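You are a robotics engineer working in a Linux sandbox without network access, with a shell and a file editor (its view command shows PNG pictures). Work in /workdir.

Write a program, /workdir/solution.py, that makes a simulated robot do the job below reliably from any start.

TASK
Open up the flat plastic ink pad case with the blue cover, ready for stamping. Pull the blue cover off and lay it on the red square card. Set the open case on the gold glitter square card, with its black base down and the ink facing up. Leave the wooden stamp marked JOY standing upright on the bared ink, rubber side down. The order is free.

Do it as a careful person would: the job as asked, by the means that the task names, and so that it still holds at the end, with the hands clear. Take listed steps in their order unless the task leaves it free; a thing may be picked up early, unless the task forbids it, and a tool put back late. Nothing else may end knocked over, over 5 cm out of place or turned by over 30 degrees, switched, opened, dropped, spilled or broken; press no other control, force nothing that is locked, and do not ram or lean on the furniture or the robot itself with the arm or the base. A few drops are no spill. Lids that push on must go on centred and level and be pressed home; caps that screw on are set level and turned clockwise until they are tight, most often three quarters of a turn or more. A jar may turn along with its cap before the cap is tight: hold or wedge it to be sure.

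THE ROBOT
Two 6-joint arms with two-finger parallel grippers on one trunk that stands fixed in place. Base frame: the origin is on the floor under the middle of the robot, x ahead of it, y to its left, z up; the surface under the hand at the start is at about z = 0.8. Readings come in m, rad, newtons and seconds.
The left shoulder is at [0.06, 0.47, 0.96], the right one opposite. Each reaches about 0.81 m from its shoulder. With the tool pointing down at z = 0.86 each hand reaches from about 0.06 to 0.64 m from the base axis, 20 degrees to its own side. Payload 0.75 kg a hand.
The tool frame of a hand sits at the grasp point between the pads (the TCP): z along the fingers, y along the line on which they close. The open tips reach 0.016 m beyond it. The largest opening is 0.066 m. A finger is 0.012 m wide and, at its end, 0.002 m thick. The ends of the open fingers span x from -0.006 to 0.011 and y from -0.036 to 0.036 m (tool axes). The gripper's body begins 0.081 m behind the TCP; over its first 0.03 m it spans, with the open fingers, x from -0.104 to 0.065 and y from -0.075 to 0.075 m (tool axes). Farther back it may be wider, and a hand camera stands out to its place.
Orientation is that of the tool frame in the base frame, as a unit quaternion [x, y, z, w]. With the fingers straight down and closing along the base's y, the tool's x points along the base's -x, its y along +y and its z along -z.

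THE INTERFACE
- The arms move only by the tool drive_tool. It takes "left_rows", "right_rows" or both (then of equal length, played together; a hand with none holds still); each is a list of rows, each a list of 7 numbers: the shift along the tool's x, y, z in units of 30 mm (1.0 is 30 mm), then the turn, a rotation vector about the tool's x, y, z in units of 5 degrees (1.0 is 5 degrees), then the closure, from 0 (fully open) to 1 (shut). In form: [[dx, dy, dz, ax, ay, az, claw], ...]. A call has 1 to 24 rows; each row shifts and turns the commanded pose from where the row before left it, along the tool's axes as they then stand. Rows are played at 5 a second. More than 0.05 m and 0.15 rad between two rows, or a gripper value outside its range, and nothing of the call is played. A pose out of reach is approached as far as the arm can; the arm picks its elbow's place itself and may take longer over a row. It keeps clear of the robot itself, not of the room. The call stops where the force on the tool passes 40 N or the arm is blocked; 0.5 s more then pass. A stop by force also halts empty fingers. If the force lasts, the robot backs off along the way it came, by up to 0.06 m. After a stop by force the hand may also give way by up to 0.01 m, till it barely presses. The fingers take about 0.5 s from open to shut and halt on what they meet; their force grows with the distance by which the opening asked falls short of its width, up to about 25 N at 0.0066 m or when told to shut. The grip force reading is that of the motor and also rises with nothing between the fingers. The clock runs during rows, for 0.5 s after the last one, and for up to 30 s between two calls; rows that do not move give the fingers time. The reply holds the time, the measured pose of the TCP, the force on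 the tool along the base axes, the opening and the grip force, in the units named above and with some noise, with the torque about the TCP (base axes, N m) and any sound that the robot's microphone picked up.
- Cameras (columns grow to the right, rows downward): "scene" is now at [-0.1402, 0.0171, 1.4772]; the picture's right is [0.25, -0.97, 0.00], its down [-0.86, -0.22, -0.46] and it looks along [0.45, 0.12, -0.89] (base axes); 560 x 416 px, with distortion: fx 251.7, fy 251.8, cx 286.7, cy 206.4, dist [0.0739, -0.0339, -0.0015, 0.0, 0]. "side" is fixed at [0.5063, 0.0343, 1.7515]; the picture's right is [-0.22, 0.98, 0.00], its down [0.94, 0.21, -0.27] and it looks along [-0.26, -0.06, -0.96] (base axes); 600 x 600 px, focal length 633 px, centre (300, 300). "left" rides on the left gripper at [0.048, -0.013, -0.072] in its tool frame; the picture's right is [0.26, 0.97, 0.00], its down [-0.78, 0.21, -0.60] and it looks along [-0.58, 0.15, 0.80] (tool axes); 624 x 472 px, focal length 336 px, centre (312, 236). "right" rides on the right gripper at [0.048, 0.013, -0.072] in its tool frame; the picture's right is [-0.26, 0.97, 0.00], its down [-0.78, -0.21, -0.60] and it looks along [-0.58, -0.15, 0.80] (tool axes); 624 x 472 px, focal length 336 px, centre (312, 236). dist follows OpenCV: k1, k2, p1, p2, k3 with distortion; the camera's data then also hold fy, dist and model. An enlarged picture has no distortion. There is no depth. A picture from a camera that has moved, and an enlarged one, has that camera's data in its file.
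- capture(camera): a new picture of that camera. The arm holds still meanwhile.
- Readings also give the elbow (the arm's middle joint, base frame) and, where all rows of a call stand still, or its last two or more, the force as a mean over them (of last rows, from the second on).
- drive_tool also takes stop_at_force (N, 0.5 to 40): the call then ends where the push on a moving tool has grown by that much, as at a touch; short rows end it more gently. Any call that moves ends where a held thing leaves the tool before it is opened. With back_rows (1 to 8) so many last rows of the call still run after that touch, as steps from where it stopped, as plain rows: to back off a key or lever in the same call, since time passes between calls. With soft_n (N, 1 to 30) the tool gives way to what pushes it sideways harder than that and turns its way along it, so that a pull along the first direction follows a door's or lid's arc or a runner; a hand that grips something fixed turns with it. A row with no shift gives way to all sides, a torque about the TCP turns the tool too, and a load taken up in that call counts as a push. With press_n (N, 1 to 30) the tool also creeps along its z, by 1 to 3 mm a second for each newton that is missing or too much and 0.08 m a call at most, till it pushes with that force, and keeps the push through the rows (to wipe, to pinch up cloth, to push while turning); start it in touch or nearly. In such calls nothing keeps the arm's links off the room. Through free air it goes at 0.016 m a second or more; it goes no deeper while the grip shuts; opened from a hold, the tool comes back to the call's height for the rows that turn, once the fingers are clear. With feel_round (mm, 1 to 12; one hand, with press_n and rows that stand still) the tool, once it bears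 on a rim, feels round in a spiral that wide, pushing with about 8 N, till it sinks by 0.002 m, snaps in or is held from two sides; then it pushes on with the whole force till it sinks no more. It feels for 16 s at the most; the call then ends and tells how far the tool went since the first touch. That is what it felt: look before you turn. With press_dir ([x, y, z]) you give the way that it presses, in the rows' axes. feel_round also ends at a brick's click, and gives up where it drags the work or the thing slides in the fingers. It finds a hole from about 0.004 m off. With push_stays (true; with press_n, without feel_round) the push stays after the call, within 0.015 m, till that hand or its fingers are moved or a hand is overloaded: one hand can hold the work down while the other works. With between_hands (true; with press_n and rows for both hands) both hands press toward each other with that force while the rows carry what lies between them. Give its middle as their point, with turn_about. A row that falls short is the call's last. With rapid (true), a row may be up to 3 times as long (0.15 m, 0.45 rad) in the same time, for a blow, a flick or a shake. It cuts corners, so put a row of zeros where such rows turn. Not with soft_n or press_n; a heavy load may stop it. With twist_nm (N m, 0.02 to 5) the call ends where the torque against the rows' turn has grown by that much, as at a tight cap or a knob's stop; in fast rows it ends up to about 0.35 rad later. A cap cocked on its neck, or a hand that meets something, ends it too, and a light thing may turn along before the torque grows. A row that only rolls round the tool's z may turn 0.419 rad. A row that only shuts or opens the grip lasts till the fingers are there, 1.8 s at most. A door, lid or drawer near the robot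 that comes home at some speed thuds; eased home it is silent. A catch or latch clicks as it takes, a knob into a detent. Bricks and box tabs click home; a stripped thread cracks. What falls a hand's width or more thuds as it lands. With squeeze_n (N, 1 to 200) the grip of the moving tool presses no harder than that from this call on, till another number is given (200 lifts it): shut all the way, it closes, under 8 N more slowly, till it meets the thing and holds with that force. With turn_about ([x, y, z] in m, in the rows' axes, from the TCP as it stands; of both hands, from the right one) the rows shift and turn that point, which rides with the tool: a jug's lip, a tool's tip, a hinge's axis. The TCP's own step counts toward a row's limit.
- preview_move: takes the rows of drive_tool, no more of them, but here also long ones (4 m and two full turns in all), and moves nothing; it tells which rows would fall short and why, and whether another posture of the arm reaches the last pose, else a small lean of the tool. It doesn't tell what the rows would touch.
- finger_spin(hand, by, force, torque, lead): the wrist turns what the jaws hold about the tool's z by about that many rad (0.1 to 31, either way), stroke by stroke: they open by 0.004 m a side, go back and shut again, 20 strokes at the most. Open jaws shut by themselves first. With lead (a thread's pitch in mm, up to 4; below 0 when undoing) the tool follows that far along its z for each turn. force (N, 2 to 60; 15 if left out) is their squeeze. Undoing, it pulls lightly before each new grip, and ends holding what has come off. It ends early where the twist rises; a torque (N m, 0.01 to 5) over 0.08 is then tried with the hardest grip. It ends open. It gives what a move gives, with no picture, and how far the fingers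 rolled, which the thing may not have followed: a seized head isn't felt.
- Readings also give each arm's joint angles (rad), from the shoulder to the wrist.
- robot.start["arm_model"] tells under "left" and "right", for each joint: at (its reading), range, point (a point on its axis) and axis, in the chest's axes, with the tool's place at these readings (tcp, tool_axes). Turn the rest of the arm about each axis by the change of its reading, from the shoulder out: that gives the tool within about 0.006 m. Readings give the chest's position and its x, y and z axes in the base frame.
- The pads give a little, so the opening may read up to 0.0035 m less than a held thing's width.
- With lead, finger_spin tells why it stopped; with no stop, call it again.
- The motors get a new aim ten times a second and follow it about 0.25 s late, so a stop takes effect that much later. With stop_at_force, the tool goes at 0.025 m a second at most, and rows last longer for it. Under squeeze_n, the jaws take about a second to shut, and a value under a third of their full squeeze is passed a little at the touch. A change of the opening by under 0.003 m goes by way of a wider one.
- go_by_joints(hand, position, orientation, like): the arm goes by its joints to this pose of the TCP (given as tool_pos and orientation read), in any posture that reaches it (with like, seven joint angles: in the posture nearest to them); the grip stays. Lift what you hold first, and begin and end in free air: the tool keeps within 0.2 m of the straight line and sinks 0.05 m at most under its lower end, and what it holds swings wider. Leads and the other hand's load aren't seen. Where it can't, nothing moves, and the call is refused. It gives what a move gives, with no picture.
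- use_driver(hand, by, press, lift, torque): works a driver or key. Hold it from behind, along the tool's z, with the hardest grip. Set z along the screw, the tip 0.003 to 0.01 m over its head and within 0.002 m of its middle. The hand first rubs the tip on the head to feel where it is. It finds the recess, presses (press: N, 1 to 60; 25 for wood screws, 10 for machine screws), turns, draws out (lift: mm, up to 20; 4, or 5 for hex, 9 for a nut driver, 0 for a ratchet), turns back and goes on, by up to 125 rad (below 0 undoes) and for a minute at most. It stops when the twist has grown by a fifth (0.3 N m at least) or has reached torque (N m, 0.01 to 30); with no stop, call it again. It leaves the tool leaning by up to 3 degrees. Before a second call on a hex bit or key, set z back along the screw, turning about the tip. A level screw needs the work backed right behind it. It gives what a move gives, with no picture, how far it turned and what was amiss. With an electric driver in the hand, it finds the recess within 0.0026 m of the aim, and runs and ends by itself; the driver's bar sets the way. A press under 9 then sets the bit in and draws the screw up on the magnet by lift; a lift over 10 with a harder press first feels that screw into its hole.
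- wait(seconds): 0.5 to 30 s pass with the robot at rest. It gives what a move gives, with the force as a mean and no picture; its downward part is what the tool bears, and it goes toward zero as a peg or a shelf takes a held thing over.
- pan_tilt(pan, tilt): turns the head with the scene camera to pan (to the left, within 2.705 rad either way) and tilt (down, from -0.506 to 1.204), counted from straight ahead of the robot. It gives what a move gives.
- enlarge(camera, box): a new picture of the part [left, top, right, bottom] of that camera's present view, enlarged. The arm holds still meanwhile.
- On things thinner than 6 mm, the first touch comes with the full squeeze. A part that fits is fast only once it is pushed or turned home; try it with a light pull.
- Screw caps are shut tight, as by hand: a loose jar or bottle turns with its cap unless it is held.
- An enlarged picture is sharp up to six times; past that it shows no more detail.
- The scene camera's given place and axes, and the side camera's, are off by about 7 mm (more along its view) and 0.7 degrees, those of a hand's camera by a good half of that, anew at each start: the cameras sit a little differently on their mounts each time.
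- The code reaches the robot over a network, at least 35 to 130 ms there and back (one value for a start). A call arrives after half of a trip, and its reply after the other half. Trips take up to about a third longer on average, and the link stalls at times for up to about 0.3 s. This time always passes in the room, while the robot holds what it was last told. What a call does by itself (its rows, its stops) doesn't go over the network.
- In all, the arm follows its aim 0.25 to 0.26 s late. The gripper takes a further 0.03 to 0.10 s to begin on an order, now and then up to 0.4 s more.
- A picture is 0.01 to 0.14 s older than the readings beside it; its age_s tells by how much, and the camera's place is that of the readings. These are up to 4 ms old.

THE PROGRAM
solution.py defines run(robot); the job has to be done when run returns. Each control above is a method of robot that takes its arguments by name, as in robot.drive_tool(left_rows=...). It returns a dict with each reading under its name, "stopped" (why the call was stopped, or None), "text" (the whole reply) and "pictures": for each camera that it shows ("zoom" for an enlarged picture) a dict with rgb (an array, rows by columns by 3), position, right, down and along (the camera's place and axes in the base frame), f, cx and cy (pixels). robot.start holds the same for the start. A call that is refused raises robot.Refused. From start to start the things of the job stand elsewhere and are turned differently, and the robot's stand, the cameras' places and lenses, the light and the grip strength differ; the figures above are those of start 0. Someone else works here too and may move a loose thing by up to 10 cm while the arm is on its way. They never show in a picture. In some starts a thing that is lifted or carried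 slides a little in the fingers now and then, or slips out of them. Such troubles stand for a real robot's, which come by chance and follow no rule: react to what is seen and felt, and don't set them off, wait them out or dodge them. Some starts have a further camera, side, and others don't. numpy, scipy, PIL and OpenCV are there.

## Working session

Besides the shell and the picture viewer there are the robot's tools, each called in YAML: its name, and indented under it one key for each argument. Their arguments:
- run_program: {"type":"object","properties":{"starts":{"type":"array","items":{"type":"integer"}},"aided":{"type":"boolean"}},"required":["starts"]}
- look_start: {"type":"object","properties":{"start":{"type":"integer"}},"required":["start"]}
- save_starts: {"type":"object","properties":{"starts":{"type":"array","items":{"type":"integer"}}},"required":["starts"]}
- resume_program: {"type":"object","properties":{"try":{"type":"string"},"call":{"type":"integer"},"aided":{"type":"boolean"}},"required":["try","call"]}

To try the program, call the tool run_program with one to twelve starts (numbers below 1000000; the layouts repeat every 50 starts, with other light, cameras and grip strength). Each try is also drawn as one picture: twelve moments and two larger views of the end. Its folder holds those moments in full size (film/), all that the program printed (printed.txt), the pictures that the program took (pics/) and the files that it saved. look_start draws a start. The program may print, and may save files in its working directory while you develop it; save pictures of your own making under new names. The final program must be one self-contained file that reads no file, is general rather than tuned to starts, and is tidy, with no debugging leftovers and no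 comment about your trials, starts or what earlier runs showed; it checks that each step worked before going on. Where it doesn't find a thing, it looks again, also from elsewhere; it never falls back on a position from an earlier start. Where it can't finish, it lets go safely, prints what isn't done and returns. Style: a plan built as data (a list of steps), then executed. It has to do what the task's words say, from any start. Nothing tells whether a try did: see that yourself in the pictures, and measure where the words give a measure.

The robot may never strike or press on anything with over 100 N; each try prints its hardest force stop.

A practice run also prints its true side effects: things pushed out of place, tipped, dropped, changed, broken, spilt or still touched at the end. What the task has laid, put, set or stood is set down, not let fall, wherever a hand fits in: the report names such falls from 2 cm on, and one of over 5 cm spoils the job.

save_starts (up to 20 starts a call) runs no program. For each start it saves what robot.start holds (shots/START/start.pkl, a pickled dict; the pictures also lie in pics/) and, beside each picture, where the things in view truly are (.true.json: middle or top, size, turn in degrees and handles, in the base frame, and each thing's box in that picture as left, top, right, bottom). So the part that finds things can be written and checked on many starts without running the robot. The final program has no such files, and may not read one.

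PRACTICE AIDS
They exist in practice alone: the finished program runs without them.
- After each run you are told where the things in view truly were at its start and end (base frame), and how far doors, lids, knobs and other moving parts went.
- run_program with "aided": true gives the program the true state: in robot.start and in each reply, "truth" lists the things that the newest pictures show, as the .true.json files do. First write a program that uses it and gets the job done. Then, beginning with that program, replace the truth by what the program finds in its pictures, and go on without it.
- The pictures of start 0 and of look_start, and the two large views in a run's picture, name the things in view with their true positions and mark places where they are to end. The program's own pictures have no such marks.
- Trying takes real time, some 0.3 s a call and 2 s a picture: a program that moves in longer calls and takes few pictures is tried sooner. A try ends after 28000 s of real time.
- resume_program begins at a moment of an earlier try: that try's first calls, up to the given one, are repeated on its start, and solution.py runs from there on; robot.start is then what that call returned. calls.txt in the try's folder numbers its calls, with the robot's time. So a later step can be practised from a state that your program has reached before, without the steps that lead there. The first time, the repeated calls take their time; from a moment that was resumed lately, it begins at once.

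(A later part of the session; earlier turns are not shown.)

run_program:
  starts: [118,107,100,102,103,104,105,106,108,109]
  aided: true

```text
start 118: the program ran to its end; ended at 197 s after 158 calls; force stops 0; side effects: none; picture: runs/029_start118/film.png
truly, at the start (base frame, m): blue ink pad middle [0.42, 0.07, 0.807], turned -90.0 degrees; red square card middle [0.344, 0.261, 0.8], turned -23.0 degrees; gold glitter card middle [0.36, -0.043, 0.8], turned 163.0 degrees; joy stamp middle [0.394, -0.154, 0.813], turned 94.0 degrees; blue ink pad lid middle [0.42, 0.07, 0.812], turned -90.0 degrees; small acrylic block middle [0.562, 0.042, 0.809], turned -75.0 degrees; medium silver snowflake middle [0.577, 0.052, 0.804], turned -88.0 degrees; teal sparkle pen middle [0.477, -0.315, 0.806], turned 92.0 degrees; silver sparkle pen middle [0.514, -0.318, 0.806], turned 95.0 degrees; glue nozzle middle [0.617, 0.062, 0.816], turned -5.0 degrees; fine-tip glue bottle middle [0.614, 0.022, 0.816], turned -5.0 degrees; small silver snowflake middle [0.619, 0.083, 0.804], turned -67.0 degrees; white card panel middle [0.618, 0.045, 0.804], turned -129.0 degrees; teal pen cap middle [0.479, -0.37, 0.806], turned 92.0 degrees; grid paper pad middle [0.624, 0.039, 0.802], turned -90.0 degrees; gold sparkle pen middle [0.551, -0.322, 0.806], turned 98.0 degrees
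truly, at the end (base frame, m): blue ink pad middle [0.364, -0.045, 0.807], turned -108.0 degrees; red square card middle [0.344, 0.261, 0.8], turned -23.0 degrees; gold glitter card middle [0.36, -0.042, 0.8], turned 163.0 degrees; joy stamp middle [0.37, -0.048, 0.827], turned 71.0 degrees; teal sparkle pen middle [0.477, -0.315, 0.806], turned 92.0 degrees; blue ink pad lid middle [0.344, 0.261, 0.806], turned -112.0 degrees; teal pen cap middle [0.479, -0.37, 0.806], turned 92.0 degrees; large acrylic block middle [0.505, 0.325, 0.806], turned -82.0 degrees; silver sparkle pen middle [0.514, -0.318, 0.806], turned 95.0 degrees; silver pen cap middle [0.519, -0.374, 0.806], turned 95.0 degrees; gold sparkle pen middle [0.551, -0.322, 0.806], turned 98.0 degrees; gold pen cap middle [0.558, -0.377, 0.806], turned 98.0 degrees; white background card middle [0.52, 0.45, 0.8], turned -94.0 degrees; medium snowflake die middle [0.495, -0.475, 0.8], turned -90.0 degrees; wax picker middle [0.585, -0.297, 0.804], turned -3.0 degrees; red stopper pin middle [0.548, -0.195, 0.802], turned -165.0 degrees
Step: bring the closed case within reach of both hands
Step: pull the blue cover off
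Step: lay the cover on the red card
Step: set the open case on the gold card
Step: stand the JOY stamp on the ink
All done.
RESULT blue ink pad lid [0. 0. 6.] yaw 1 tilt 0
RESULT blue ink pad [ 4. -3.  7.] yaw -1 tilt 0
RESULT joy stamp [ 6. -3. 20.] yaw -1 tilt 0

start 107: the program ran to its end; ended at 253 s after 221 calls; force stops 0; side effects: none; picture: runs/029_start107/film.png
truly, at the start (base frame, m): blue ink pad middle [0.47, 0.07, 0.807], turned -90.0 degrees; red square card middle [0.359, 0.229, 0.8], turned -127.0 degrees; gold glitter card middle [0.363, -0.014, 0.8], turned -120.0 degrees; joy stamp middle [0.454, -0.212, 0.813], turned 94.0 degrees; blue ink pad lid middle [0.47, 0.07, 0.812], turned -90.0 degrees; small acrylic block middle [0.612, 0.042, 0.809], turned -75.0 degrees; medium silver snowflake middle [0.627, 0.052, 0.804], turned -88.0 degrees; large acrylic block middle [0.555, 0.325, 0.806], turned -82.0 degrees; glue nozzle middle [0.667, 0.062, 0.816], turned -5.0 degrees; fine-tip glue bottle middle [0.664, 0.022, 0.816], turned -5.0 degrees; small silver snowflake middle [0.669, 0.083, 0.804], turned -67.0 degrees; white card panel middle [0.668, 0.045, 0.804], turned -129.0 degrees; grid paper pad middle [0.674, 0.039, 0.802], turned -90.0 degrees; teal sparkle pen middle [0.527, -0.315, 0.806], turned 92.0 degrees; large silver snowflake middle [0.684, 0.016, 0.804], turned -33.0 degrees; cream note card middle [0.655, 0.325, 0.8], turned -87.0 degrees
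truly, at the end (base frame, m): blue ink pad middle [0.362, -0.015, 0.807], turned -121.0 degrees; red square card middle [0.359, 0.229, 0.8], turned -127.0 degrees; gold glitter card middle [0.36, -0.013, 0.8], turned -120.0 degrees; joy stamp middle [0.364, -0.017, 0.827], turned 59.0 degrees; blue ink pad lid middle [0.36, 0.227, 0.806], turned -126.0 degrees; teal sparkle pen middle [0.527, -0.315, 0.806], turned 92.0 degrees; teal pen cap middle [0.529, -0.37, 0.806], turned 92.0 degrees; large acrylic block middle [0.555, 0.325, 0.806], turned -82.0 degrees; silver sparkle pen middle [0.564, -0.318, 0.806], turned 95.0 degrees; silver pen cap middle [0.569, -0.374, 0.806], turned 95.0 degrees; gold sparkle pen middle [0.601, -0.322, 0.806], turned 98.0 degrees; medium snowflake die middle [0.545, -0.475, 0.8], turned -90.0 degrees; white background card middle [0.57, 0.45, 0.8], turned -94.0 degrees; gold pen cap middle [0.608, -0.377, 0.806], turned 98.0 degrees; wax picker middle [0.635, -0.297, 0.804], turned -3.0 degrees; cream note card middle [0.655, 0.325, 0.8], turned -87.0 degrees
Step: bring the closed case within reach of both hands
Step: pull the blue cover off
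Step: lay the cover on the red card
Step: set the open case on the gold card
Step: stand the JOY stamp on the ink
Step: stand the JOY stamp on the ink
All done.
RESULT blue ink pad lid [ 1. -2.  6.] yaw 1 tilt 0
RESULT blue ink pad [ 2. -2.  7.] yaw -1 tilt 0
RESULT joy stamp [ 2. -2. 20.] yaw 0 tilt 0

start 100: the program ran to its end; ended at 230 s after 182 calls; force stops 0; side effects: none; picture: runs/029_start100/film.png
truly, at the start (base frame, m): blue ink pad middle [0.47, 0.12, 0.807], turned -90.0 degrees; red square card middle [0.366, 0.307, 0.8], turned 66.0 degrees; gold glitter card middle [0.351, -0.084, 0.8], turned -148.0 degrees; joy stamp middle [0.444, -0.231, 0.813], turned 79.0 degrees; blue ink pad lid middle [0.47, 0.12, 0.812], turned -90.0 degrees; teal sparkle pen middle [0.527, -0.265, 0.806], turned 92.0 degrees; small acrylic block middle [0.612, 0.092, 0.809], turned -75.0 degrees; teal pen cap middle [0.529, -0.32, 0.806], turned 92.0 degrees; medium silver snowflake middle [0.627, 0.102, 0.804], turned -88.0 degrees; silver sparkle pen middle [0.564, -0.268, 0.806], turned 95.0 degrees; silver pen cap middle [0.569, -0.324, 0.806], turned 95.0 degrees; gold sparkle pen middle [0.601, -0.272, 0.806], turned 98.0 degrees; glue nozzle middle [0.667, 0.112, 0.816], turned -5.0 degrees; fine-tip glue bottle middle [0.664, 0.072, 0.816], turned -5.0 degrees; white card panel middle [0.668, 0.095, 0.804], turned -129.0 degrees; small silver snowflake middle [0.669, 0.133, 0.804], turned -67.0 degrees
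truly, at the end (base frame, m): blue ink pad middle [0.351, -0.081, 0.807], turned -59.0 degrees; red square card middle [0.364, 0.307, 0.8], turned 66.0 degrees; gold glitter card middle [0.349, -0.085, 0.8], turned -148.0 degrees; joy stamp middle [0.355, -0.082, 0.827], turned 120.0 degrees; blue ink pad lid middle [0.365, 0.307, 0.806], turned -113.0 degrees; teal pen cap middle [0.529, -0.32, 0.806], turned 92.0 degrees; teal sparkle pen middle [0.527, -0.265, 0.806], turned 92.0 degrees; large acrylic block middle [0.555, 0.375, 0.806], turned -82.0 degrees; silver pen cap middle [0.569, -0.324, 0.806], turned 95.0 degrees; medium snowflake die middle [0.545, -0.425, 0.8], turned -90.0 degrees; silver sparkle pen middle [0.564, -0.268, 0.806], turned 95.0 degrees; gold pen cap middle [0.608, -0.327, 0.806], turned 98.0 degrees; gold sparkle pen middle [0.601, -0.272, 0.806], turned 98.0 degrees; white background card middle [0.57, 0.5, 0.8], turned -94.0 degrees; wax picker middle [0.635, -0.247, 0.804], turned -3.0 degrees; cream note card middle [0.655, 0.375, 0.8], turned -87.0 degrees
truly, parts that move: die press crank turns from 0 (shut) to 1440 (open) degrees: 0 at the start, 0 to 0 on the way, 0 at the end
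Step: bring the closed case within reach of both hands
Step: pull the blue cover off
Step: lay the cover on the red card
Step: set the open case on the gold card
Trouble: the open case has been moved
Step: set the open case on the gold card
Step: stand the JOY stamp on the ink
All done.
RESULT blue ink pad lid [1. 0. 6.] yaw 1 tilt 0
RESULT blue ink pad [2. 4. 7.] yaw -1 tilt 0
RESULT joy stamp [ 4. -1. 20.] yaw -1 tilt 0

start 102: the program ran to its end; ended at 270 s after 205 calls; force stops 0; side effects: none; picture: runs/029_start102/film.png
truly, at the start (base frame, m): blue ink pad middle [0.42, 0.07, 0.807], turned -90.0 degrees; red square card middle [0.305, 0.23, 0.8], turned 25.0 degrees; gold glitter card middle [0.387, -0.061, 0.8], turned -83.0 degrees; joy stamp middle [0.298, -0.122, 0.813], turned -169.0 degrees; blue ink pad lid middle [0.42, 0.07, 0.812], turned -90.0 degrees; small acrylic block middle [0.562, 0.042, 0.809], turned -75.0 degrees; teal sparkle pen middle [0.477, -0.314, 0.806], turned 92.0 degrees; medium silver snowflake middle [0.577, 0.053, 0.804], turned -88.0 degrees; silver sparkle pen middle [0.514, -0.318, 0.806], turned 95.0 degrees; large acrylic block middle [0.505, 0.325, 0.806], turned -82.0 degrees; glue nozzle middle [0.617, 0.062, 0.816], turned -5.0 degrees; small silver snowflake middle [0.619, 0.083, 0.804], turned -67.0 degrees; fine-tip glue bottle middle [0.614, 0.022, 0.816], turned -5.0 degrees; white card panel middle [0.618, 0.045, 0.804], turned -129.0 degrees; teal pen cap middle [0.479, -0.37, 0.806], turned 92.0 degrees; grid paper pad middle [0.624, 0.039, 0.802], turned -90.0 degrees
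truly, at the end (base frame, m): blue ink pad middle [0.392, -0.057, 0.807], turned -85.0 degrees; red square card middle [0.305, 0.23, 0.8], turned 25.0 degrees; gold glitter card middle [0.387, -0.06, 0.8], turned -83.0 degrees; joy stamp middle [0.392, -0.062, 0.827], turned -86.0 degrees; large acrylic block middle [0.505, 0.325, 0.806], turned -82.0 degrees; teal sparkle pen middle [0.477, -0.314, 0.806], turned 92.0 degrees; teal pen cap middle [0.479, -0.37, 0.806], turned 92.0 degrees; blue ink pad lid middle [0.307, 0.222, 0.806], turned -66.0 degrees; silver sparkle pen middle [0.514, -0.318, 0.806], turned 95.0 degrees; silver pen cap middle [0.519, -0.374, 0.806], turned 95.0 degrees; white background card middle [0.52, 0.45, 0.8], turned -94.0 degrees; gold sparkle pen middle [0.551, -0.322, 0.806], turned 98.0 degrees; gold pen cap middle [0.558, -0.377, 0.806], turned 98.0 degrees; medium snowflake die middle [0.495, -0.475, 0.8], turned -90.0 degrees; wax picker middle [0.585, -0.297, 0.804], turned -3.0 degrees; cream note card middle [0.605, 0.325, 0.8], turned -87.0 degrees
Step: pull the blue cover off
Step: lay the cover on the red card
Step: set the open case on the gold card
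Step: stand the JOY stamp on the ink
Trouble: stopped in row 4 (right hand): the held thing left the tool; the commanded pose is now the measured one; the JOY stamp has left the right hand
Step: stand the JOY stamp on the ink
Step: stand the JOY stamp on the ink
All done.
RESULT blue ink pad lid [ 2. -8.  6.] yaw -1 tilt 0
RESULT blue ink pad [5. 3. 7.] yaw -2 tilt 0
RESULT joy stamp [ 0. -5. 20.] yaw -1 tilt 0

start 103: the program ran to its end; ended at 304 s after 244 calls; force stops 0; side effects: none; picture: runs/029_start103/film.png
truly, at the start (base frame, m): blue ink pad middle [0.42, 0.07, 0.807], turned -90.0 degrees; red square card middle [0.316, 0.133, 0.8], turned 150.0 degrees; gold glitter card middle [0.335, -0.088, 0.8], turned -1.0 degrees; joy stamp middle [0.44, -0.168, 0.813], turned -102.0 degrees; blue ink pad lid middle [0.42, 0.07, 0.812], turned -90.0 degrees; small acrylic block middle [0.562, 0.042, 0.809], turned -75.0 degrees; medium silver snowflake middle [0.577, 0.052, 0.804], turned -88.0 degrees; teal sparkle pen middle [0.477, -0.315, 0.806], turned 92.0 degrees; large acrylic block middle [0.505, 0.325, 0.806], turned -82.0 degrees; glue nozzle middle [0.617, 0.062, 0.816], turned -5.0 degrees; small silver snowflake middle [0.619, 0.083, 0.804], turned -67.0 degrees; fine-tip glue bottle middle [0.614, 0.022, 0.816], turned -5.0 degrees; silver sparkle pen middle [0.514, -0.318, 0.806], turned 95.0 degrees; white card panel middle [0.618, 0.045, 0.804], turned -129.0 degrees; grid paper pad middle [0.624, 0.039, 0.802], turned -90.0 degrees; teal pen cap middle [0.479, -0.37, 0.806], turned 92.0 degrees
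truly, at the end (base frame, m): blue ink pad middle [0.335, -0.083, 0.807], turned -91.0 degrees; red square card middle [0.39, 0.176, 0.8], turned 154.0 degrees; gold glitter card middle [0.333, -0.087, 0.8], turned -1.0 degrees; joy stamp middle [0.34, -0.077, 0.827], turned -91.0 degrees; teal sparkle pen middle [0.477, -0.315, 0.806], turned 92.0 degrees; teal pen cap middle [0.479, -0.37, 0.806], turned 92.0 degrees; large acrylic block middle [0.505, 0.325, 0.806], turned -82.0 degrees; silver sparkle pen middle [0.514, -0.318, 0.806], turned 95.0 degrees; silver pen cap middle [0.519, -0.374, 0.806], turned 95.0 degrees; blue ink pad lid middle [0.386, 0.173, 0.806], turned -117.0 degrees; gold sparkle pen middle [0.551, -0.322, 0.806], turned 98.0 degrees; gold pen cap middle [0.558, -0.377, 0.806], turned 98.0 degrees; white background card middle [0.52, 0.45, 0.8], turned -94.0 degrees; medium snowflake die middle [0.495, -0.475, 0.8], turned -90.0 degrees; wax picker middle [0.585, -0.297, 0.804], turned -3.0 degrees; red stopper pin middle [0.548, -0.195, 0.802], turned -165.0 degrees
Step: bring the closed case within reach of both hands
Step: pull the blue cover off
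Step: lay the cover on the red card
Trouble: the left hand does not see the red card
Step: lay the cover on the red card
Step: set the open case on the gold card
Trouble: stopped in row 4 (right hand): the held thing left the tool; the commanded pose is now the measured one; the open case has left the right hand
Step: set the open case on the gold card
Trouble: stopped in row 4 (right hand): the held thing left the tool; the commanded pose is now the measured one; the open case has left the right hand
Step: set the open case on the gold card
Step: stand the JOY stamp on the ink
All done.
RESULT blue ink pad lid [-4. -3.  6.] yaw -1 tilt 0
RESULT blue ink pad [2. 4. 7.] yaw 0 tilt 0
RESULT joy stamp [ 5.  6. 20.] yaw 0 tilt 0

start 104: the program ran to its end; ended at 416 s after 329 calls; force stops 0; side effects: none; picture: runs/029_start104/film.png
truly, at the start (base frame, m): blue ink pad middle [0.42, 0.07, 0.807], turned -90.0 degrees; red square card middle [0.285, 0.188, 0.8], turned 73.0 degrees; gold glitter card middle [0.379, -0.057, 0.8], turned 37.0 degrees; joy stamp middle [0.335, -0.26, 0.813], turned 149.0 degrees; blue ink pad lid middle [0.42, 0.07, 0.812], turned -90.0 degrees; small acrylic block middle [0.562, 0.042, 0.809], turned -75.0 degrees; medium silver snowflake middle [0.577, 0.052, 0.804], turned -88.0 degrees; teal sparkle pen middle [0.477, -0.315, 0.806], turned 92.0 degrees; glue nozzle middle [0.617, 0.062, 0.816], turned -5.0 degrees; fine-tip glue bottle middle [0.614, 0.022, 0.816], turned -5.0 degrees; silver sparkle pen middle [0.514, -0.318, 0.806], turned 95.0 degrees; small silver snowflake middle [0.619, 0.083, 0.804], turned -67.0 degrees; large acrylic block middle [0.505, 0.325, 0.806], turned -82.0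 degrees; white card panel middle [0.618, 0.045, 0.804], turned -129.0 degrees; grid paper pad middle [0.624, 0.039, 0.802], turned -90.0 degrees; teal pen cap middle [0.479, -0.37, 0.806], turned 92.0 degrees
truly, at the end (base frame, m): blue ink pad middle [0.379, -0.055, 0.807], turned -54.0 degrees; red square card middle [0.284, 0.187, 0.8], turned 73.0 degrees; gold glitter card middle [0.379, -0.057, 0.8], turned 37.0 degrees; joy stamp middle [0.381, -0.049, 0.827], turned 126.0 degrees; teal sparkle pen middle [0.477, -0.315, 0.806], turned 92.0 degrees; teal pen cap middle [0.479, -0.37, 0.806], turned 92.0 degrees; large acrylic block middle [0.505, 0.325, 0.806], turned -82.0 degrees; silver sparkle pen middle [0.514, -0.318, 0.806], turned 95.0 degrees; silver pen cap middle [0.519, -0.374, 0.806], turned 95.0 degrees; gold sparkle pen middle [0.551, -0.322, 0.806], turned 98.0 degrees; blue ink pad lid middle [0.282, 0.194, 0.806], turned -106.0 degrees; gold pen cap middle [0.558, -0.377, 0.806], turned 98.0 degrees; medium snowflake die middle [0.495, -0.475, 0.8], turned -90.0 degrees; white background card middle [0.52, 0.45, 0.8], turned -94.0 degrees; wax picker middle [0.585, -0.297, 0.804], turned -3.0 degrees; cream note card middle [0.605, 0.325, 0.8], turned -87.0 degrees
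Step: bring the closed case within reach of both hands
Step: pull the blue cover off
Trouble: stopped in row 3 (left hand): the held thing left the tool; the commanded pose is now the measured one; the blue cover has left the left hand
Step: pull the blue cover off
Trouble: the right hand does not come to rest at the closed case
Step: pull the blue cover off
Step: lay the cover on the red card
Step: set the open case on the gold card
Trouble: the right hand can't get to [0.4 0.2 0.9]
Step: set the open case on the gold card
Step: set the open case on the gold card
Trouble: stopped in row 3 (right hand): the held thing left the tool; the commanded pose is now the measured one; the open case has left the right hand
Step: set the open case on the gold card
Step: stand the JOY stamp on the ink
All done.
RESULT blue ink pad lid [-2.  7.  6.] yaw 1 tilt 0
RESULT blue ink pad [0. 2. 7.] yaw -1 tilt 0
RESULT joy stamp [ 2.  6. 20.] yaw 0 tilt 0

start 105: the program ran to its end; ended at 235 s after 183 calls; force stops 0; side effects: none; picture: runs/029_start105/film.png
truly, at the start (base frame, m): blue ink pad middle [0.47, 0.07, 0.807], turned -90.0 degrees; red square card middle [0.392, 0.228, 0.8], turned 33.0 degrees; gold glitter card middle [0.391, -0.061, 0.8], turned 78.0 degrees; joy stamp middle [0.466, -0.196, 0.813], turned 38.0 degrees; art brush middle [0.515, 0.67, 0.805], turned -88.0 degrees; powdered gift tag middle [0.6, 0.75, 0.8], turned -96.0 degrees; teal sparkle pen middle [0.527, -0.315, 0.806], turned 92.0 degrees; silver sparkle pen middle [0.564, -0.318, 0.806], turned 95.0 degrees; white background card middle [0.57, 0.45, 0.8], turned -94.0 degrees; teal pen cap middle [0.529, -0.37, 0.806], turned 92.0 degrees; gold sparkle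 pen middle [0.601, -0.322, 0.806], turned 98.0 degrees; silver pen cap middle [0.569, -0.374, 0.806], turned 95.0 degrees; wax picker middle [0.635, -0.297, 0.804], turned -3.0 degrees; gold pen cap middle [0.608, -0.377, 0.806], turned 98.0 degrees; heat tool switch middle [0.718, 0.85, 0.854], slid to 0.0 (shut 0.0, open 0.014); blue ink pad lid middle [0.47, 0.07, 0.812], turned -90.0 degrees
truly, at the end (base frame, m): blue ink pad middle [0.394, -0.062, 0.807], turned -104.0 degrees; red square card middle [0.392, 0.228, 0.8], turned 33.0 degrees; gold glitter card middle [0.391, -0.061, 0.8], turned 79.0 degrees; joy stamp middle [0.397, -0.063, 0.827], turned 76.0 degrees; blue ink pad lid middle [0.395, 0.23, 0.806], turned -55.0 degrees; teal sparkle pen middle [0.527, -0.315, 0.806], turned 92.0 degrees; teal pen cap middle [0.529, -0.37, 0.806], turned 92.0 degrees; large acrylic block middle [0.555, 0.325, 0.806], turned -82.0 degrees; silver sparkle pen middle [0.564, -0.318, 0.806], turned 95.0 degrees; silver pen cap middle [0.569, -0.374, 0.806], turned 95.0 degrees; gold sparkle pen middle [0.601, -0.322, 0.806], turned 98.0 degrees; white background card middle [0.57, 0.45, 0.8], turned -94.0 degrees; medium snowflake die middle [0.545, -0.475, 0.8], turned -90.0 degrees; gold pen cap middle [0.608, -0.377, 0.806], turned 98.0 degrees; wax picker middle [0.635, -0.297, 0.804], turned -3.0 degrees; cream note card middle [0.655, 0.325, 0.8], turned -87.0 degrees
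truly, parts that move: heat tool switch slides from 0 (shut) to 14 (open) mm: 0 at the start, 0 to 0 on the way, 0 at the end
Step: bring the closed case within reach of both hands
Trouble: the closed case has left the left hand
Step: bring the closed case within reach of both hands
Step: pull the blue cover off
Step: lay the cover on the red card
Step: set the open case on the gold card
Step: stand the JOY stamp on the ink
All done.
RESULT blue ink pad lid [3. 2. 6.] yaw 2 tilt 0
RESULT blue ink pad [ 3. -1.  7.] yaw -3 tilt 0
RESULT joy stamp [ 3. -1. 20.] yaw 0 tilt 0

start 106: the program ran to its end; ended at 401 s after 352 calls; force stops 0; side effects: none; picture: runs/029_start106/film.png
truly, at the start (base frame, m): blue ink pad middle [0.42, 0.07, 0.807], turned -90.0 degrees; red square card middle [0.385, 0.193, 0.8], turned -109.0 degrees; gold glitter card middle [0.295, -0.109, 0.8], turned -54.0 degrees; joy stamp middle [0.307, -0.222, 0.813], turned 103.0 degrees; blue ink pad lid middle [0.42, 0.07, 0.812], turned -90.0 degrees; teal sparkle pen middle [0.477, -0.315, 0.806], turned 92.0 degrees; teal pen cap middle [0.479, -0.37, 0.806], turned 92.0 degrees; silver sparkle pen middle [0.514, -0.318, 0.806], turned 95.0 degrees; silver pen cap middle [0.519, -0.374, 0.806], turned 95.0 degrees; gold sparkle pen middle [0.551, -0.322, 0.806], turned 98.0 degrees; gold pen cap middle [0.558, -0.377, 0.806], turned 98.0 degrees; wax picker middle [0.585, -0.297, 0.804], turned -3.0 degrees; medium snowflake die middle [0.495, -0.475, 0.8], turned -90.0 degrees; small acrylic block middle [0.562, 0.042, 0.809], turned -75.0 degrees; medium silver snowflake middle [0.577, 0.052, 0.804], turned -88.0 degrees; glue nozzle middle [0.617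, 0.062, 0.816], turned -5.0 degrees
truly, at the end (base frame, m): blue ink pad middle [0.295, -0.107, 0.807], turned -53.0 degrees; red square card middle [0.385, 0.193, 0.8], turned -109.0 degrees; gold glitter card middle [0.295, -0.109, 0.8], turned -54.0 degrees; joy stamp middle [0.258, -0.074, 0.821], turned 107.0 degrees; teal sparkle pen middle [0.477, -0.315, 0.806], turned 92.0 degrees; teal pen cap middle [0.479, -0.37, 0.806], turned 92.0 degrees; silver sparkle pen middle [0.514, -0.318, 0.806], turned 95.0 degrees; silver pen cap middle [0.519, -0.374, 0.806], turned 95.0 degrees; large acrylic block middle [0.505, 0.325, 0.806], turned -82.0 degrees; blue ink pad lid middle [0.384, 0.191, 0.806], turned -109.0 degrees; gold sparkle pen middle [0.551, -0.322, 0.806], turned 98.0 degrees; gold pen cap middle [0.558, -0.377, 0.806], turned 98.0 degrees; medium snowflake die middle [0.495, -0.475, 0.8], turned -90.0 degrees; white background card middle [0.52, 0.45, 0.8], turned -94.0 degrees; wax picker middle [0.585, -0.297, 0.804], turned -3.0 degrees; cream note card middle [0.605, 0.325, 0.8], turned -87.0 degrees
Step: bring the closed case within reach of both hands
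Step: pull the blue cover off
Step: lay the cover on the red card
Step: set the open case on the gold card
Step: stand the JOY stamp on the ink
Trouble: stopped in row 10 (right hand): the held thing left the tool; the commanded pose is now the measured one; the JOY stamp has left the right hand
Step: stand the JOY stamp on the ink
Trouble: the right hand does not come to rest at the JOY stamp
Step: stand the JOY stamp on the ink
Trouble: the right hand does not come to rest at the JOY stamp
Step: stand the JOY stamp on the ink
Trouble: the right hand does not come to rest at the JOY stamp
Step: stand the JOY stamp on the ink
Trouble: the right hand does not come to rest at the JOY stamp
Step: stand the JOY stamp on the ink
Trouble: the right hand does not come to rest at the JOY stamp
Step: stand the JOY stamp on the ink
Trouble: the right hand does not come to rest at the JOY stamp
Not done: stand the JOY stamp on the ink
RESULT blue ink pad lid [-1. -2.  6.] yaw 0 tilt 0
RESULT blue ink pad [0. 2. 7.] yaw 1 tilt 0
RESULT joy stamp [-37.  33.  14.] yaw -20 tilt 22

start 108: the program ran to its end; ended at 210 s after 173 calls; force stops 0; side effects: none; picture: runs/029_start108/film.png
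truly, at the start (base frame, m): blue ink pad middle [0.42, 0.07, 0.807], turned -90.0 degrees; red square card middle [0.336, 0.29, 0.8], turned 132.0 degrees; gold glitter card middle [0.377, -0.091, 0.8], turned -54.0 degrees; joy stamp middle [0.423, -0.256, 0.813], turned 120.0 degrees; blue ink pad lid middle [0.42, 0.07, 0.812], turned -90.0 degrees; small acrylic block middle [0.562, 0.042, 0.809], turned -75.0 degrees; medium silver snowflake middle [0.577, 0.052, 0.804], turned -88.0 degrees; fine-tip glue bottle middle [0.614, 0.022, 0.816], turned -5.0 degrees; glue nozzle middle [0.617, 0.062, 0.816], turned -5.0 degrees; white card panel middle [0.618, 0.045, 0.804], turned -129.0 degrees; small silver snowflake middle [0.619, 0.083, 0.804], turned -67.0 degrees; grid paper pad middle [0.624, 0.039, 0.802], turned -90.0 degrees; large silver snowflake middle [0.634, 0.016, 0.804], turned -33.0 degrees; teal sparkle pen middle [0.477, -0.315, 0.806], turned 92.0 degrees; large acrylic block middle [0.505, 0.325, 0.806], turned -82.0 degrees; silver sparkle pen middle [0.514, -0.318, 0.806], turned 95.0 degrees
truly, at the end (base frame, m): blue ink pad middle [0.38, -0.089, 0.807], turned -56.0 degrees; red square card middle [0.337, 0.288, 0.8], turned 132.0 degrees; gold glitter card middle [0.377, -0.09, 0.8], turned -54.0 degrees; joy stamp middle [0.383, -0.091, 0.827], turned 124.0 degrees; blue ink pad lid middle [0.334, 0.289, 0.806], turned -138.0 degrees; teal sparkle pen middle [0.477, -0.315, 0.806], turned 92.0 degrees; teal pen cap middle [0.479, -0.37, 0.806], turned 92.0 degrees; large acrylic block middle [0.505, 0.325, 0.806], turned -82.0 degrees; silver sparkle pen middle [0.514, -0.318, 0.806], turned 95.0 degrees; silver pen cap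 middle [0.519, -0.374, 0.806], turned 95.0 degrees; gold sparkle pen middle [0.551, -0.322, 0.806], turned 98.0 degrees; gold pen cap middle [0.558, -0.377, 0.806], turned 98.0 degrees; medium snowflake die middle [0.495, -0.475, 0.8], turned -90.0 degrees; white background card middle [0.52, 0.45, 0.8], turned -94.0 degrees; wax picker middle [0.585, -0.297, 0.804], turned -3.0 degrees; cream note card middle [0.605, 0.325, 0.8], turned -87.0 degrees
Step: bring the closed case within reach of both hands
Step: pull the blue cover off
Step: lay the cover on the red card
Step: set the open case on the gold card
Step: stand the JOY stamp on the ink
Trouble: the right hand does not see the JOY stamp
Step: stand the JOY stamp on the ink
All done.
RESULT blue ink pad lid [-3.  1.  6.] yaw 0 tilt 0
RESULT blue ink pad [3. 1. 7.] yaw -2 tilt 0
RESULT joy stamp [ 3. -2. 20.] yaw 0 tilt 0

start 109: the program ran to its end; ended at 291 s after 236 calls; force stops 0; side effects: none; picture: runs/029_start109/film.png
truly, at the start (base frame, m): blue ink pad middle [0.47, 0.02, 0.807], turned -90.0 degrees; red square card middle [0.387, 0.16, 0.8], turned 67.0 degrees; gold glitter card middle [0.385, -0.11, 0.8], turned 81.0 degrees; joy stamp middle [0.415, -0.257, 0.813], turned -61.0 degrees; blue ink pad lid middle [0.47, 0.02, 0.812], turned -90.0 degrees; small acrylic block middle [0.612, -0.008, 0.809], turned -75.0 degrees; large acrylic block middle [0.555, 0.275, 0.806], turned -82.0 degrees; medium silver snowflake middle [0.627, 0.002, 0.804], turned -88.0 degrees; teal sparkle pen middle [0.527, -0.365, 0.806], turned 92.0 degrees; glue nozzle middle [0.667, 0.012, 0.816], turned -5.0 degrees; small silver snowflake middle [0.669, 0.033, 0.804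], turned -67.0 degrees; fine-tip glue bottle middle [0.664, -0.028, 0.816], turned -5.0 degrees; white card panel middle [0.668, -0.005, 0.804], turned -129.0 degrees; silver sparkle pen middle [0.564, -0.368, 0.806], turned 95.0 degrees; teal pen cap middle [0.529, -0.42, 0.806], turned 92.0 degrees; grid paper pad middle [0.674, -0.011, 0.802], turned -90.0 degrees
truly, at the end (base frame, m): blue ink pad middle [0.388, -0.103, 0.807], turned -98.0 degrees; red square card middle [0.387, 0.16, 0.8], turned 67.0 degrees; gold glitter card middle [0.385, -0.11, 0.8], turned 81.0 degrees; joy stamp middle [0.389, -0.101, 0.827], turned -98.0 degrees; teal sparkle pen middle [0.527, -0.365, 0.806], turned 92.0 degrees; teal pen cap middle [0.529, -0.42, 0.806], turned 92.0 degrees; silver sparkle pen middle [0.564, -0.368, 0.806], turned 95.0 degrees; blue ink pad lid middle [0.386, 0.16, 0.806], turned -112.0 degrees; large acrylic block middle [0.555, 0.275, 0.806], turned -82.0 degrees; silver pen cap middle [0.569, -0.424, 0.806], turned 95.0 degrees; white background card middle [0.57, 0.4, 0.8], turned -94.0 degrees; gold sparkle pen middle [0.601, -0.372, 0.806], turned 98.0 degrees; red stopper pin middle [0.598, -0.245, 0.802], turned -165.0 degrees; gold pen cap middle [0.608, -0.427, 0.806], turned 98.0 degrees; wax picker middle [0.635, -0.347, 0.804], turned -3.0 degrees; medium snowflake die middle [0.545, -0.525, 0.8], turned -90.0 degrees
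Step: bring the closed case within reach of both hands
Trouble: stopped in row 4 (left hand): the held thing left the tool; the commanded pose is now the measured one; the closed case has left the left hand
Step: bring the closed case within reach of both hands
Step: pull the blue cover off
Step: lay the cover on the red card
Step: set the open case on the gold card
Trouble: stopped in row 3 (right hand): the held thing left the tool; the commanded pose is now the measured one; the open case has left the right hand
Step: set the open case on the gold card
Trouble: stopped in row 1 (right hand): the held thing left the tool; the commanded pose is now the measured one; the open case has left the right hand
Step: set the open case on the gold card
Step: stand the JOY stamp on the ink
All done.
RESULT blue ink pad lid [-1.  0.  6.] yaw 1 tilt 0
RESULT blue ink pad [3. 7. 7.] yaw 1 tilt 0
RESULT joy stamp [ 1.  2. 20.] yaw 0 tilt 0
```

```bash
cd /workdir && awk '/Step: stand the JOY/{f=1} f' runs/029_start106/trace.txt | grep -E "^ *[0-9]+ " | grep -v -E "HEAD (red|gold|blue)" | awk '$1<=196' | tail -n +12 | cut -c1-150
```

```text
140   r  4 rows -> [ 312.6 -228.3  864.6] op 29.1 F [ -0.9  -0.2 -11. ] | other z 1039.3 op 66.1 
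141 SEE r JOY stamp [ 310.6 -221.7  826.9] yaw 103.0 tilt [-0.1  0.8] | off [ -0.9  -0.3 -15.5] | true [308, -223, 838] y103 t1
142   r 10 rows -> [262.6 -59.9 872.9] op 0.0 F [-2.8 -3.8 -1.1] | other z 1039.4 op 66.1 t: 174.1
142 Trouble: stopped in row 10 (right hand): the held thing left the tool; the commanded pose is now the measured one; the JOY stamp has left the righ
143   r  1 rows -> [262.2 -59.5 873.3] op 0.0 F [ 1.1  1.8 -0.3] | other z 1039.3 op 66.1 
144   r  3 rows -> [262.6 -59.8 873.3] op 66.1 F [ 1.1 -0.7 -2.3] | other z 1039.3 op 66.1 
145   r  5 rows -> [269.7 -70.9 943.3] op 66.1 F [-1.   0.4 -9.1] | other z 1039.3 op 66.1 
146   r 10 rows -> [ 388.6 -328.9 1029.8] op 66.1 F [-11.1   0.1  -4.6] | other z 1039.2 op 66.1 
151 HEAD JOY stamp [268.3 -61.3 800. ] yaw 116.9 tilt [-0.  0.] | true [258, -74, 821] y107 t22
151 HEAD open case [305.1 -96.  800. ] yaw 126.9 tilt [0. 0.] | true [295, -107, 807] y-53 t0
151 Step: stand the JOY stamp on the ink
152   r 13 rows -> [266.1 -76.4 889.6] op 66.1 F [ -7.4 -10.7   0.5] | other z 1039.2 op 66.1 
153 SEE r JOY stamp [255.1 -69.9 802.8] yaw 108.3 tilt [0.5 0.4] | off [-6.   2.   2.8] | true [258, -74, 821] y107 t22
154   r  4 rows -> [256.1 -77.9 854.8] op 47.9 F [2.4 1.3 5.4] | other z 1039.2 op 66.1 
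155   r  1 rows -> [256.1 -77.9 851.6] op 47.9 F [ 2.3 -0.3  5.9] | other z 1039.2 op 66.1 
156 SEE r JOY stamp [259.4 -75.7 810.5] yaw 116.3 tilt [-10.9  15.3] | off [ 4.4 -4.8  7.7] | true [258, -74, 821] y107 t22
157   r  1 rows -> [256.1 -77.4 855.5] op 47.9 F [ -0.1  -1.4 -10. ] | other z 1039.2 op 66.1 
158   r  8 rows -> [258.2 -74.1 870.7] op 47.9 F [ -5.4 -13.   -0.9] | other z 1039.3 op 66.1 
159   r  1 rows -> [257.4 -74.6 863.7] op 47.9 F [ 0.5 -1.4  4.8] | other z 1039.3 op 66.1 
160   r  1 rows -> [257.4 -74.8 860.8] op 47.9 F [1.9 2.3 5.3] | other z 1039.3 op 66.1 
161 SEE r JOY stamp [255.9 -76.8 808.8] yaw 117.4 tilt [-9.9 11.5] | off [-3.5 -1.1 -1.6] | true [258, -74, 821] y107 t22
162   r  1 rows -> [257.4 -73.9 863.5] op 47.9 F [-0.2  0.7 -9. ] | other z 1039.3 op 66.1 
163   r  2 rows -> [255.6 -77.8 862. ] op 47.9 F [ 8.5 15.9 -3. ] | other z 1039.2 op 66.1 
164   r  1 rows -> [255.  -78.2 857.2] op 47.9 F [ 0.5 -0.7  4.7] | other z 1039.2 op 66.1 
165 SEE r JOY stamp [257.3 -78.4 809.3] yaw 117.6 tilt [-13.   17.7] | off [ 1.4 -1.6  0.4] | true [258, -74, 821] y107 t22
166   r  1 rows -> [255.5 -77.8 858.9] op 47.9 F [ -0.8  -1.3 -10.4] | other z 1039.1 op 66.1 
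167   r  3 rows -> [255.2 -75.3 863. ] op 47.9 F [ -5.8 -14.4  -0.1] | other z 1039.1 op 66.1 
168   r  1 rows -> [254.3 -75.6 858. ] op 47.9 F [ 1.  -0.6  3.8] | other z 1039.0 op 66.1 
169 SEE r JOY stamp [256.2 -79.3 808. ] yaw 117.8 tilt [-12.   17.8] | off [-1.1 -0.9 -1.3] | true [258, -74, 821] y107 t22
170   r  1 rows -> [254.2 -75.7 859.6] op 47.9 F [ 0.5 -0.4 -8.5] | other z 1039.0 op 66.1 
171 SEE r JOY stamp [256.1 -79.  809.4] yaw 117.8 tilt [-12.   17.7] | off [-0.1  0.3  1.3] | true [258, -74, 821] y107 t22
172   r  1 rows -> [254.2 -75.8 861.6] op 47.9 F [-0.1  0.  -9.9] | other z 1039.0 op 66.1 
173 SEE r JOY stamp [256.  -79.4 809.7] yaw 117.8 tilt [-12.1  17.9] | off [-0.1 -0.3  0.4] | true [258, -74, 821] y107 t22
174   r  1 rows -> [254.7 -74.8 864.2] op 47.9 F [ -0.1  -0.8 -10.1] | other z 1039.0 op 66.1 
174 Trouble: the right hand does not come to rest at the JOY stamp
175   r  5 rows -> [252.  -74.1 938.1] op 47.9 F [ 1.   0.3 -9.6] | other z 1038.9 op 66.1 
176   r 11 rows -> [ 389.1 -331.  1029.1] op 66.1 F [-11.9  -0.8  -4.9] | other z 1038.9 op 66.1 
181 HEAD JOY stamp [268.3 -61.2 800. ] yaw 116.8 tilt [-0.  0.] | true [258, -74, 821] y107 t22
181 HEAD open case [305.1 -96.  800. ] yaw 126.9 tilt [0. 0.] | true [295, -107, 807] y-53 t0
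181 Step: stand the JOY stamp on the ink
182   r 13 rows -> [259.5 -73.1 890.5] op 66.1 F [ -6.  -10.6   1.7] | other z 1039.0 op 66.1 
183 SEE r JOY stamp [254.6 -70.4 803.6] yaw 117.2 tilt [0.5 0.3] | off [-0.3  0.4  3.6] | true [258, -74, 821] y107 t22
184   r  3 rows -> [256.3 -76.6 856.3] op 47.9 F [1.  0.9 5.5] | other z 1039.0 op 66.1 
185   r  1 rows -> [256.6 -77.2 852.7] op 47.9 F [-0.7 -1.6  5.9] | other z 1039.0 op 66.1 
186 SEE r JOY stamp [259.1 -75.7 809.8] yaw 116.0 tilt [-9.7 15.4] | off [ 3.8 -5.7  6.2] | true [258, -74, 821] y107 t22
187   r  1 rows -> [256.8 -77.4 856.8] op 47.9 F [ 1.7  0.8 -8.8] | other z 1039.0 op 66.1 
188   r  7 rows -> [257.6 -74.1 868.1] op 47.9 F [ -6.8 -13.7  -1.3] | other z 1039.0 op 66.1 
189   r  1 rows -> [257.6 -74.4 865.6] op 47.9 F [ -4.8 -11.5   1.6] | other z 1039.0 op 66.1 
190   r  1 rows -> [257.8 -73.5 864.5] op 47.9 F [-2.9 -5.1  4.7] | other z 1039.0 op 66.1 
191   r  1 rows -> [258.7 -72.5 863.2] op 47.9 F [ 0.6 -1.   5.8] | other z 1039.1 op 66.1 
192   r  1 rows -> [258.9 -71.7 860.9] op 47.9 F [2.4 2.2 6.2] | other z 1039.1 op 66.1 
193 SEE r JOY stamp [257.  -77.  809.2] yaw 116.7 tilt [-10.9  12.6] | off [-2.2 -1.3 -0.7] | true [258, -74, 821] y107 t22
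194   r  1 rows -> [258.6 -70.7 862.9] op 47.9 F [-0.4 -1.8 -8.6] | other z 1039.1 op 66.1 
195   r  2 rows -> [255.3 -75.8 862.9] op 47.9 F [ 7.8 14.8 -3.2] | other z 1039.1 op 66.1 
196   r  1 rows -> [254.9 -76.2 858.7] op 47.9 F [-0.6 -2.4  3.4] | other z 1039.1 op 66.1 
```

```bash
cd /workdir && grep -E "^ *[0-9]+ " runs/029_start104/trace.txt | awk '/Trouble: stopped in row 3 \(left/{f=1} /Step: lay the/{f=0} f' | grep -E "SEE|Trouble|Step|HEAD (closed|open|blue)" | cut -c1-150 | head -24; echo; grep -E "^ *[0-9]+ " runs/029_start104/trace.txt | awk '/Step: set the open/{f=1} /Step: stand the JOY/{f=0} f' | grep -E "SEE|Trouble|Step|HEAD (closed|open|gold)" | cut -c1-150 | head -22; echo;  awk '/Step: stand the JOY/{f=1} f' runs/029_start107/trace.txt | grep -E "SEE r open|SEE l open|HEAD (JOY|open)|Step" | cut -c1-150
```

```text
 75 Trouble: stopped in row 3 (left hand): the held thing left the tool; the commanded pose is now the measured one; the blue cover has left the left 
 90 HEAD closed case [372.6  72.8 800. ] yaw 90.3 tilt [ 0. -0.] | true [361, 61, 807] y-92 t0
 90 Step: pull the blue cover off
 92 SEE l closed case [362.4  74.2 799.1] yaw -94.1 tilt [1.1 5.4] | off [-1.5 -2.3 -0.9] | true [361, 61, 807] y-92 t0
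 95 SEE r closed case [358.8  76.6 801.1] yaw 85.9 tilt [0.5 6.6] | off [-6.5 -5.4  1.1] | true [361, 61, 807] y-92 t0
100 SEE r closed case [358.7  81.9 802.6] yaw 90.0 tilt [-0.6 -0.3] | off [ 1.  -4.1 -0.6] | true [361, 61, 807] y-92 t0
103 SEE r closed case [358.   81.6 803.2] yaw 90.1 tilt [ 0.1 -0. ] | off [-0.3 -0.1  0.7] | true [361, 61, 807] y-92 t0
109 SEE r closed case [357.9  79.  802.8] yaw 90.1 tilt [-0.1 -0. ] | off [-0.1 -2.6 -0.4] | true [361, 61, 807] y-92 t0
113 SEE r closed case [357.7  81.8 803.3] yaw 90.1 tilt [0.1 0.1] | off [-0.2  2.8  0.5] | true [361, 61, 807] y-92 t0
121 SEE r closed case [357.9  78.9 803.1] yaw 90.2 tilt [ 0. -0.] | off [ 0.1 -2.9 -0.2] | true [361, 61, 807] y-92 t0
125 SEE r closed case [357.5  81.6 803.7] yaw 90.1 tilt [0. 0.] | off [-0.4  2.7  0.6] | true [361, 61, 807] y-92 t0
125 Trouble: the right hand does not come to rest at the closed case
133 HEAD closed case [372.5  72.7 800. ] yaw 90.3 tilt [ 0. -0.] | true [361, 61, 807] y-92 t0
133 Step: pull the blue cover off
135 SEE l closed case [367.1  80.8 800.2] yaw -90.0 tilt [-5.4  0.8] | off [ 9.5 -5.   0.2] | true [361, 61, 807] y-92 t0
138 SEE r closed case [358.2  85.5 803.2] yaw 90.0 tilt [0.1 0.4] | off [-9.   4.7  3.2] | true [361, 61, 807] y-92 t0
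141 SEE r closed case [358.1  82.  803.2] yaw 90.4 tilt [-0.2 -0.5] | off [-0.  -4.  -0.1] | true [361, 61, 807] y-92 t0
147 SEE r closed case [357.8  79.  803. ] yaw 90.4 tilt [-0.1  0. ] | off [-0.2 -2.7 -0.1] | true [361, 61, 807] y-92 t0
153 SEE l closed case [362.6  77.9 799. ] yaw -90.5 tilt [-0.4  1.2] | off [-4.5 -3.  -1.2] | true [358, 65, 807] y-94 t0
157 SEE l closed case [362.4  79.  799.4] yaw -90.6 tilt [-0.7  0.9] | off [-0.2  1.1  0.4] | true [358, 65, 807] y-94 t0
161 SEE l closed case [362.1  77.4 799.1] yaw -90.7 tilt [-0.6  1.2] | off [-0.4 -1.6 -0.2] | true [358, 65, 807] y-94 t0
174 SEE l blue cover [363.2 170.  835.8] yaw -90.3 tilt [ 0.6 -0.3] | off [ 0.1 -0.   0.1] | true [360, 171, 844] y-95 t5

198 Step: set the open case on the gold card
200 SEE r open case [360.2 108.7 802.2] yaw 91.0 tilt [ 1.  -6.7] | off [13.9 28.8  2.2] | true [369, 102, 807] y-93 t0
202 SEE r open case [387.5 175.3 805.1] yaw 90.2 tilt [-0.3 -5.6] | off [27.3 66.6  5.1] | true [395, 159, 807] y-94 t0
202 Trouble: the right hand can't get to [0.4 0.2 0.9]
209 HEAD open case [401.6 156.7 800. ] yaw 85.9 tilt [ 0. -0.] | true [395, 159, 807] y-94 t0
209 HEAD gold card [384. -57. 800.] yaw 37.0 tilt [0. 0.] | true [379, -57, 800] y37 t0
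209 Step: set the open case on the gold card
211 SEE l open case [397.9 168.  796.1] yaw -89.5 tilt [-0.8 -4.2] | off [10.7 -2.  -3.9] | true [395, 159, 807] y-94 t0
214 SEE l open case [395.2 159.7 797.9] yaw -93.8 tilt [-0.6 -0.8] | off [ 0.1 -1.1  0.8] | true [395, 159, 807] y-94 t0
219 SEE l open case [394.9 158.7 798.6] yaw -93.8 tilt [-0.2  0.3] | off [ 0.1 -0.5  0.5] | true [395, 159, 807] y-94 t0
222 SEE l open case [398.7 157.9 833.2] yaw -94.9 tilt [ 1.  -0.9] | off [ 4.3 -1.3  0.6] | true [399, 158, 842] y-95 t1
224 SEE l open case [321.3  62.2 830.6] yaw -90.4 tilt [-0.4 -0.3] | off [ 0.1 -0.4 -0.6] | true [321, 61, 841] y-90 t1
237 HEAD open case [328.2  54.9 800. ] yaw 90.0 tilt [0. 0.] | true [322, 56, 807] y-90 t0
237 HEAD gold card [384. -57. 800.] yaw 37.0 tilt [0. 0.] | true [379, -57, 800] y37 t0
237 Step: set the open case on the gold card
239 SEE r open case [317.4  69.2 800.6] yaw 94.3 tilt [-1.4 -6.1] | off [-4.3 10.2  0.6] | true [322, 56, 807] y-90 t0
242 SEE r open case [316.3  60.6 799. ] yaw 90.3 tilt [ 1.1 -0.6] | off [-0.1  0.   0.2] | true [322, 56, 807] y-90 t0
247 SEE r open case [316.8  60.2 799.2] yaw 90.4 tilt [0.4 0.1] | off [-0.2 -0.   0.3] | true [322, 56, 807] y-90 t0
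250 SEE r open case [320.1  58.6 825. ] yaw 90.2 tilt [1.2 2.1] | off [ 3.9 -0.1 -7.8] | true [325, 55, 826] y-90 t11
251 Trouble: stopped in row 3 (right hand): the held thing left the tool; the commanded pose is now the measured one; the open case has left the right
260 HEAD open case [337.5  53.9 800. ] yaw 107.1 tilt [0. 0.] | true [331, 55, 807] y-72 t0
260 HEAD gold card [384. -58. 800.] yaw 37.0 tilt [0. 0.] | true [379, -57, 800] y37 t0

137 Step: stand the JOY stamp on the ink
187 HEAD JOY stamp [312.5 118.5 800. ] yaw 89.7 tilt [0. 0.] | true [318, 107, 813] y91 t0
187 HEAD open case [356.8  -0.4 800. ] yaw 59.9 tilt [ 0. -0.] | true [361, -14, 807] y-120 t0
187 Step: stand the JOY stamp on the ink
200 SEE l open case [360.6 -15.5 794.2] yaw -119.9 tilt [-0.  0.] | off [-12.9  -1.3  -2.4] | true [361, -14, 807] y-120 t0
203 SEE l open case [360.5 -16.8 796.5] yaw -121.3 tilt [-0.  0.] | off [-0.1 -1.2 -0. ] | true [361, -14, 807] y-120 t0
221 HEAD JOY stamp [357.9  -4.4 813.5] yaw 59.6 tilt [-0.  0.] | true [364, -17, 827] y59 t0
221 HEAD open case [357.5  -1.5 800. ] yaw 59.8 tilt [ 0. -0.] | true [362, -15, 807] y-121 t0
```

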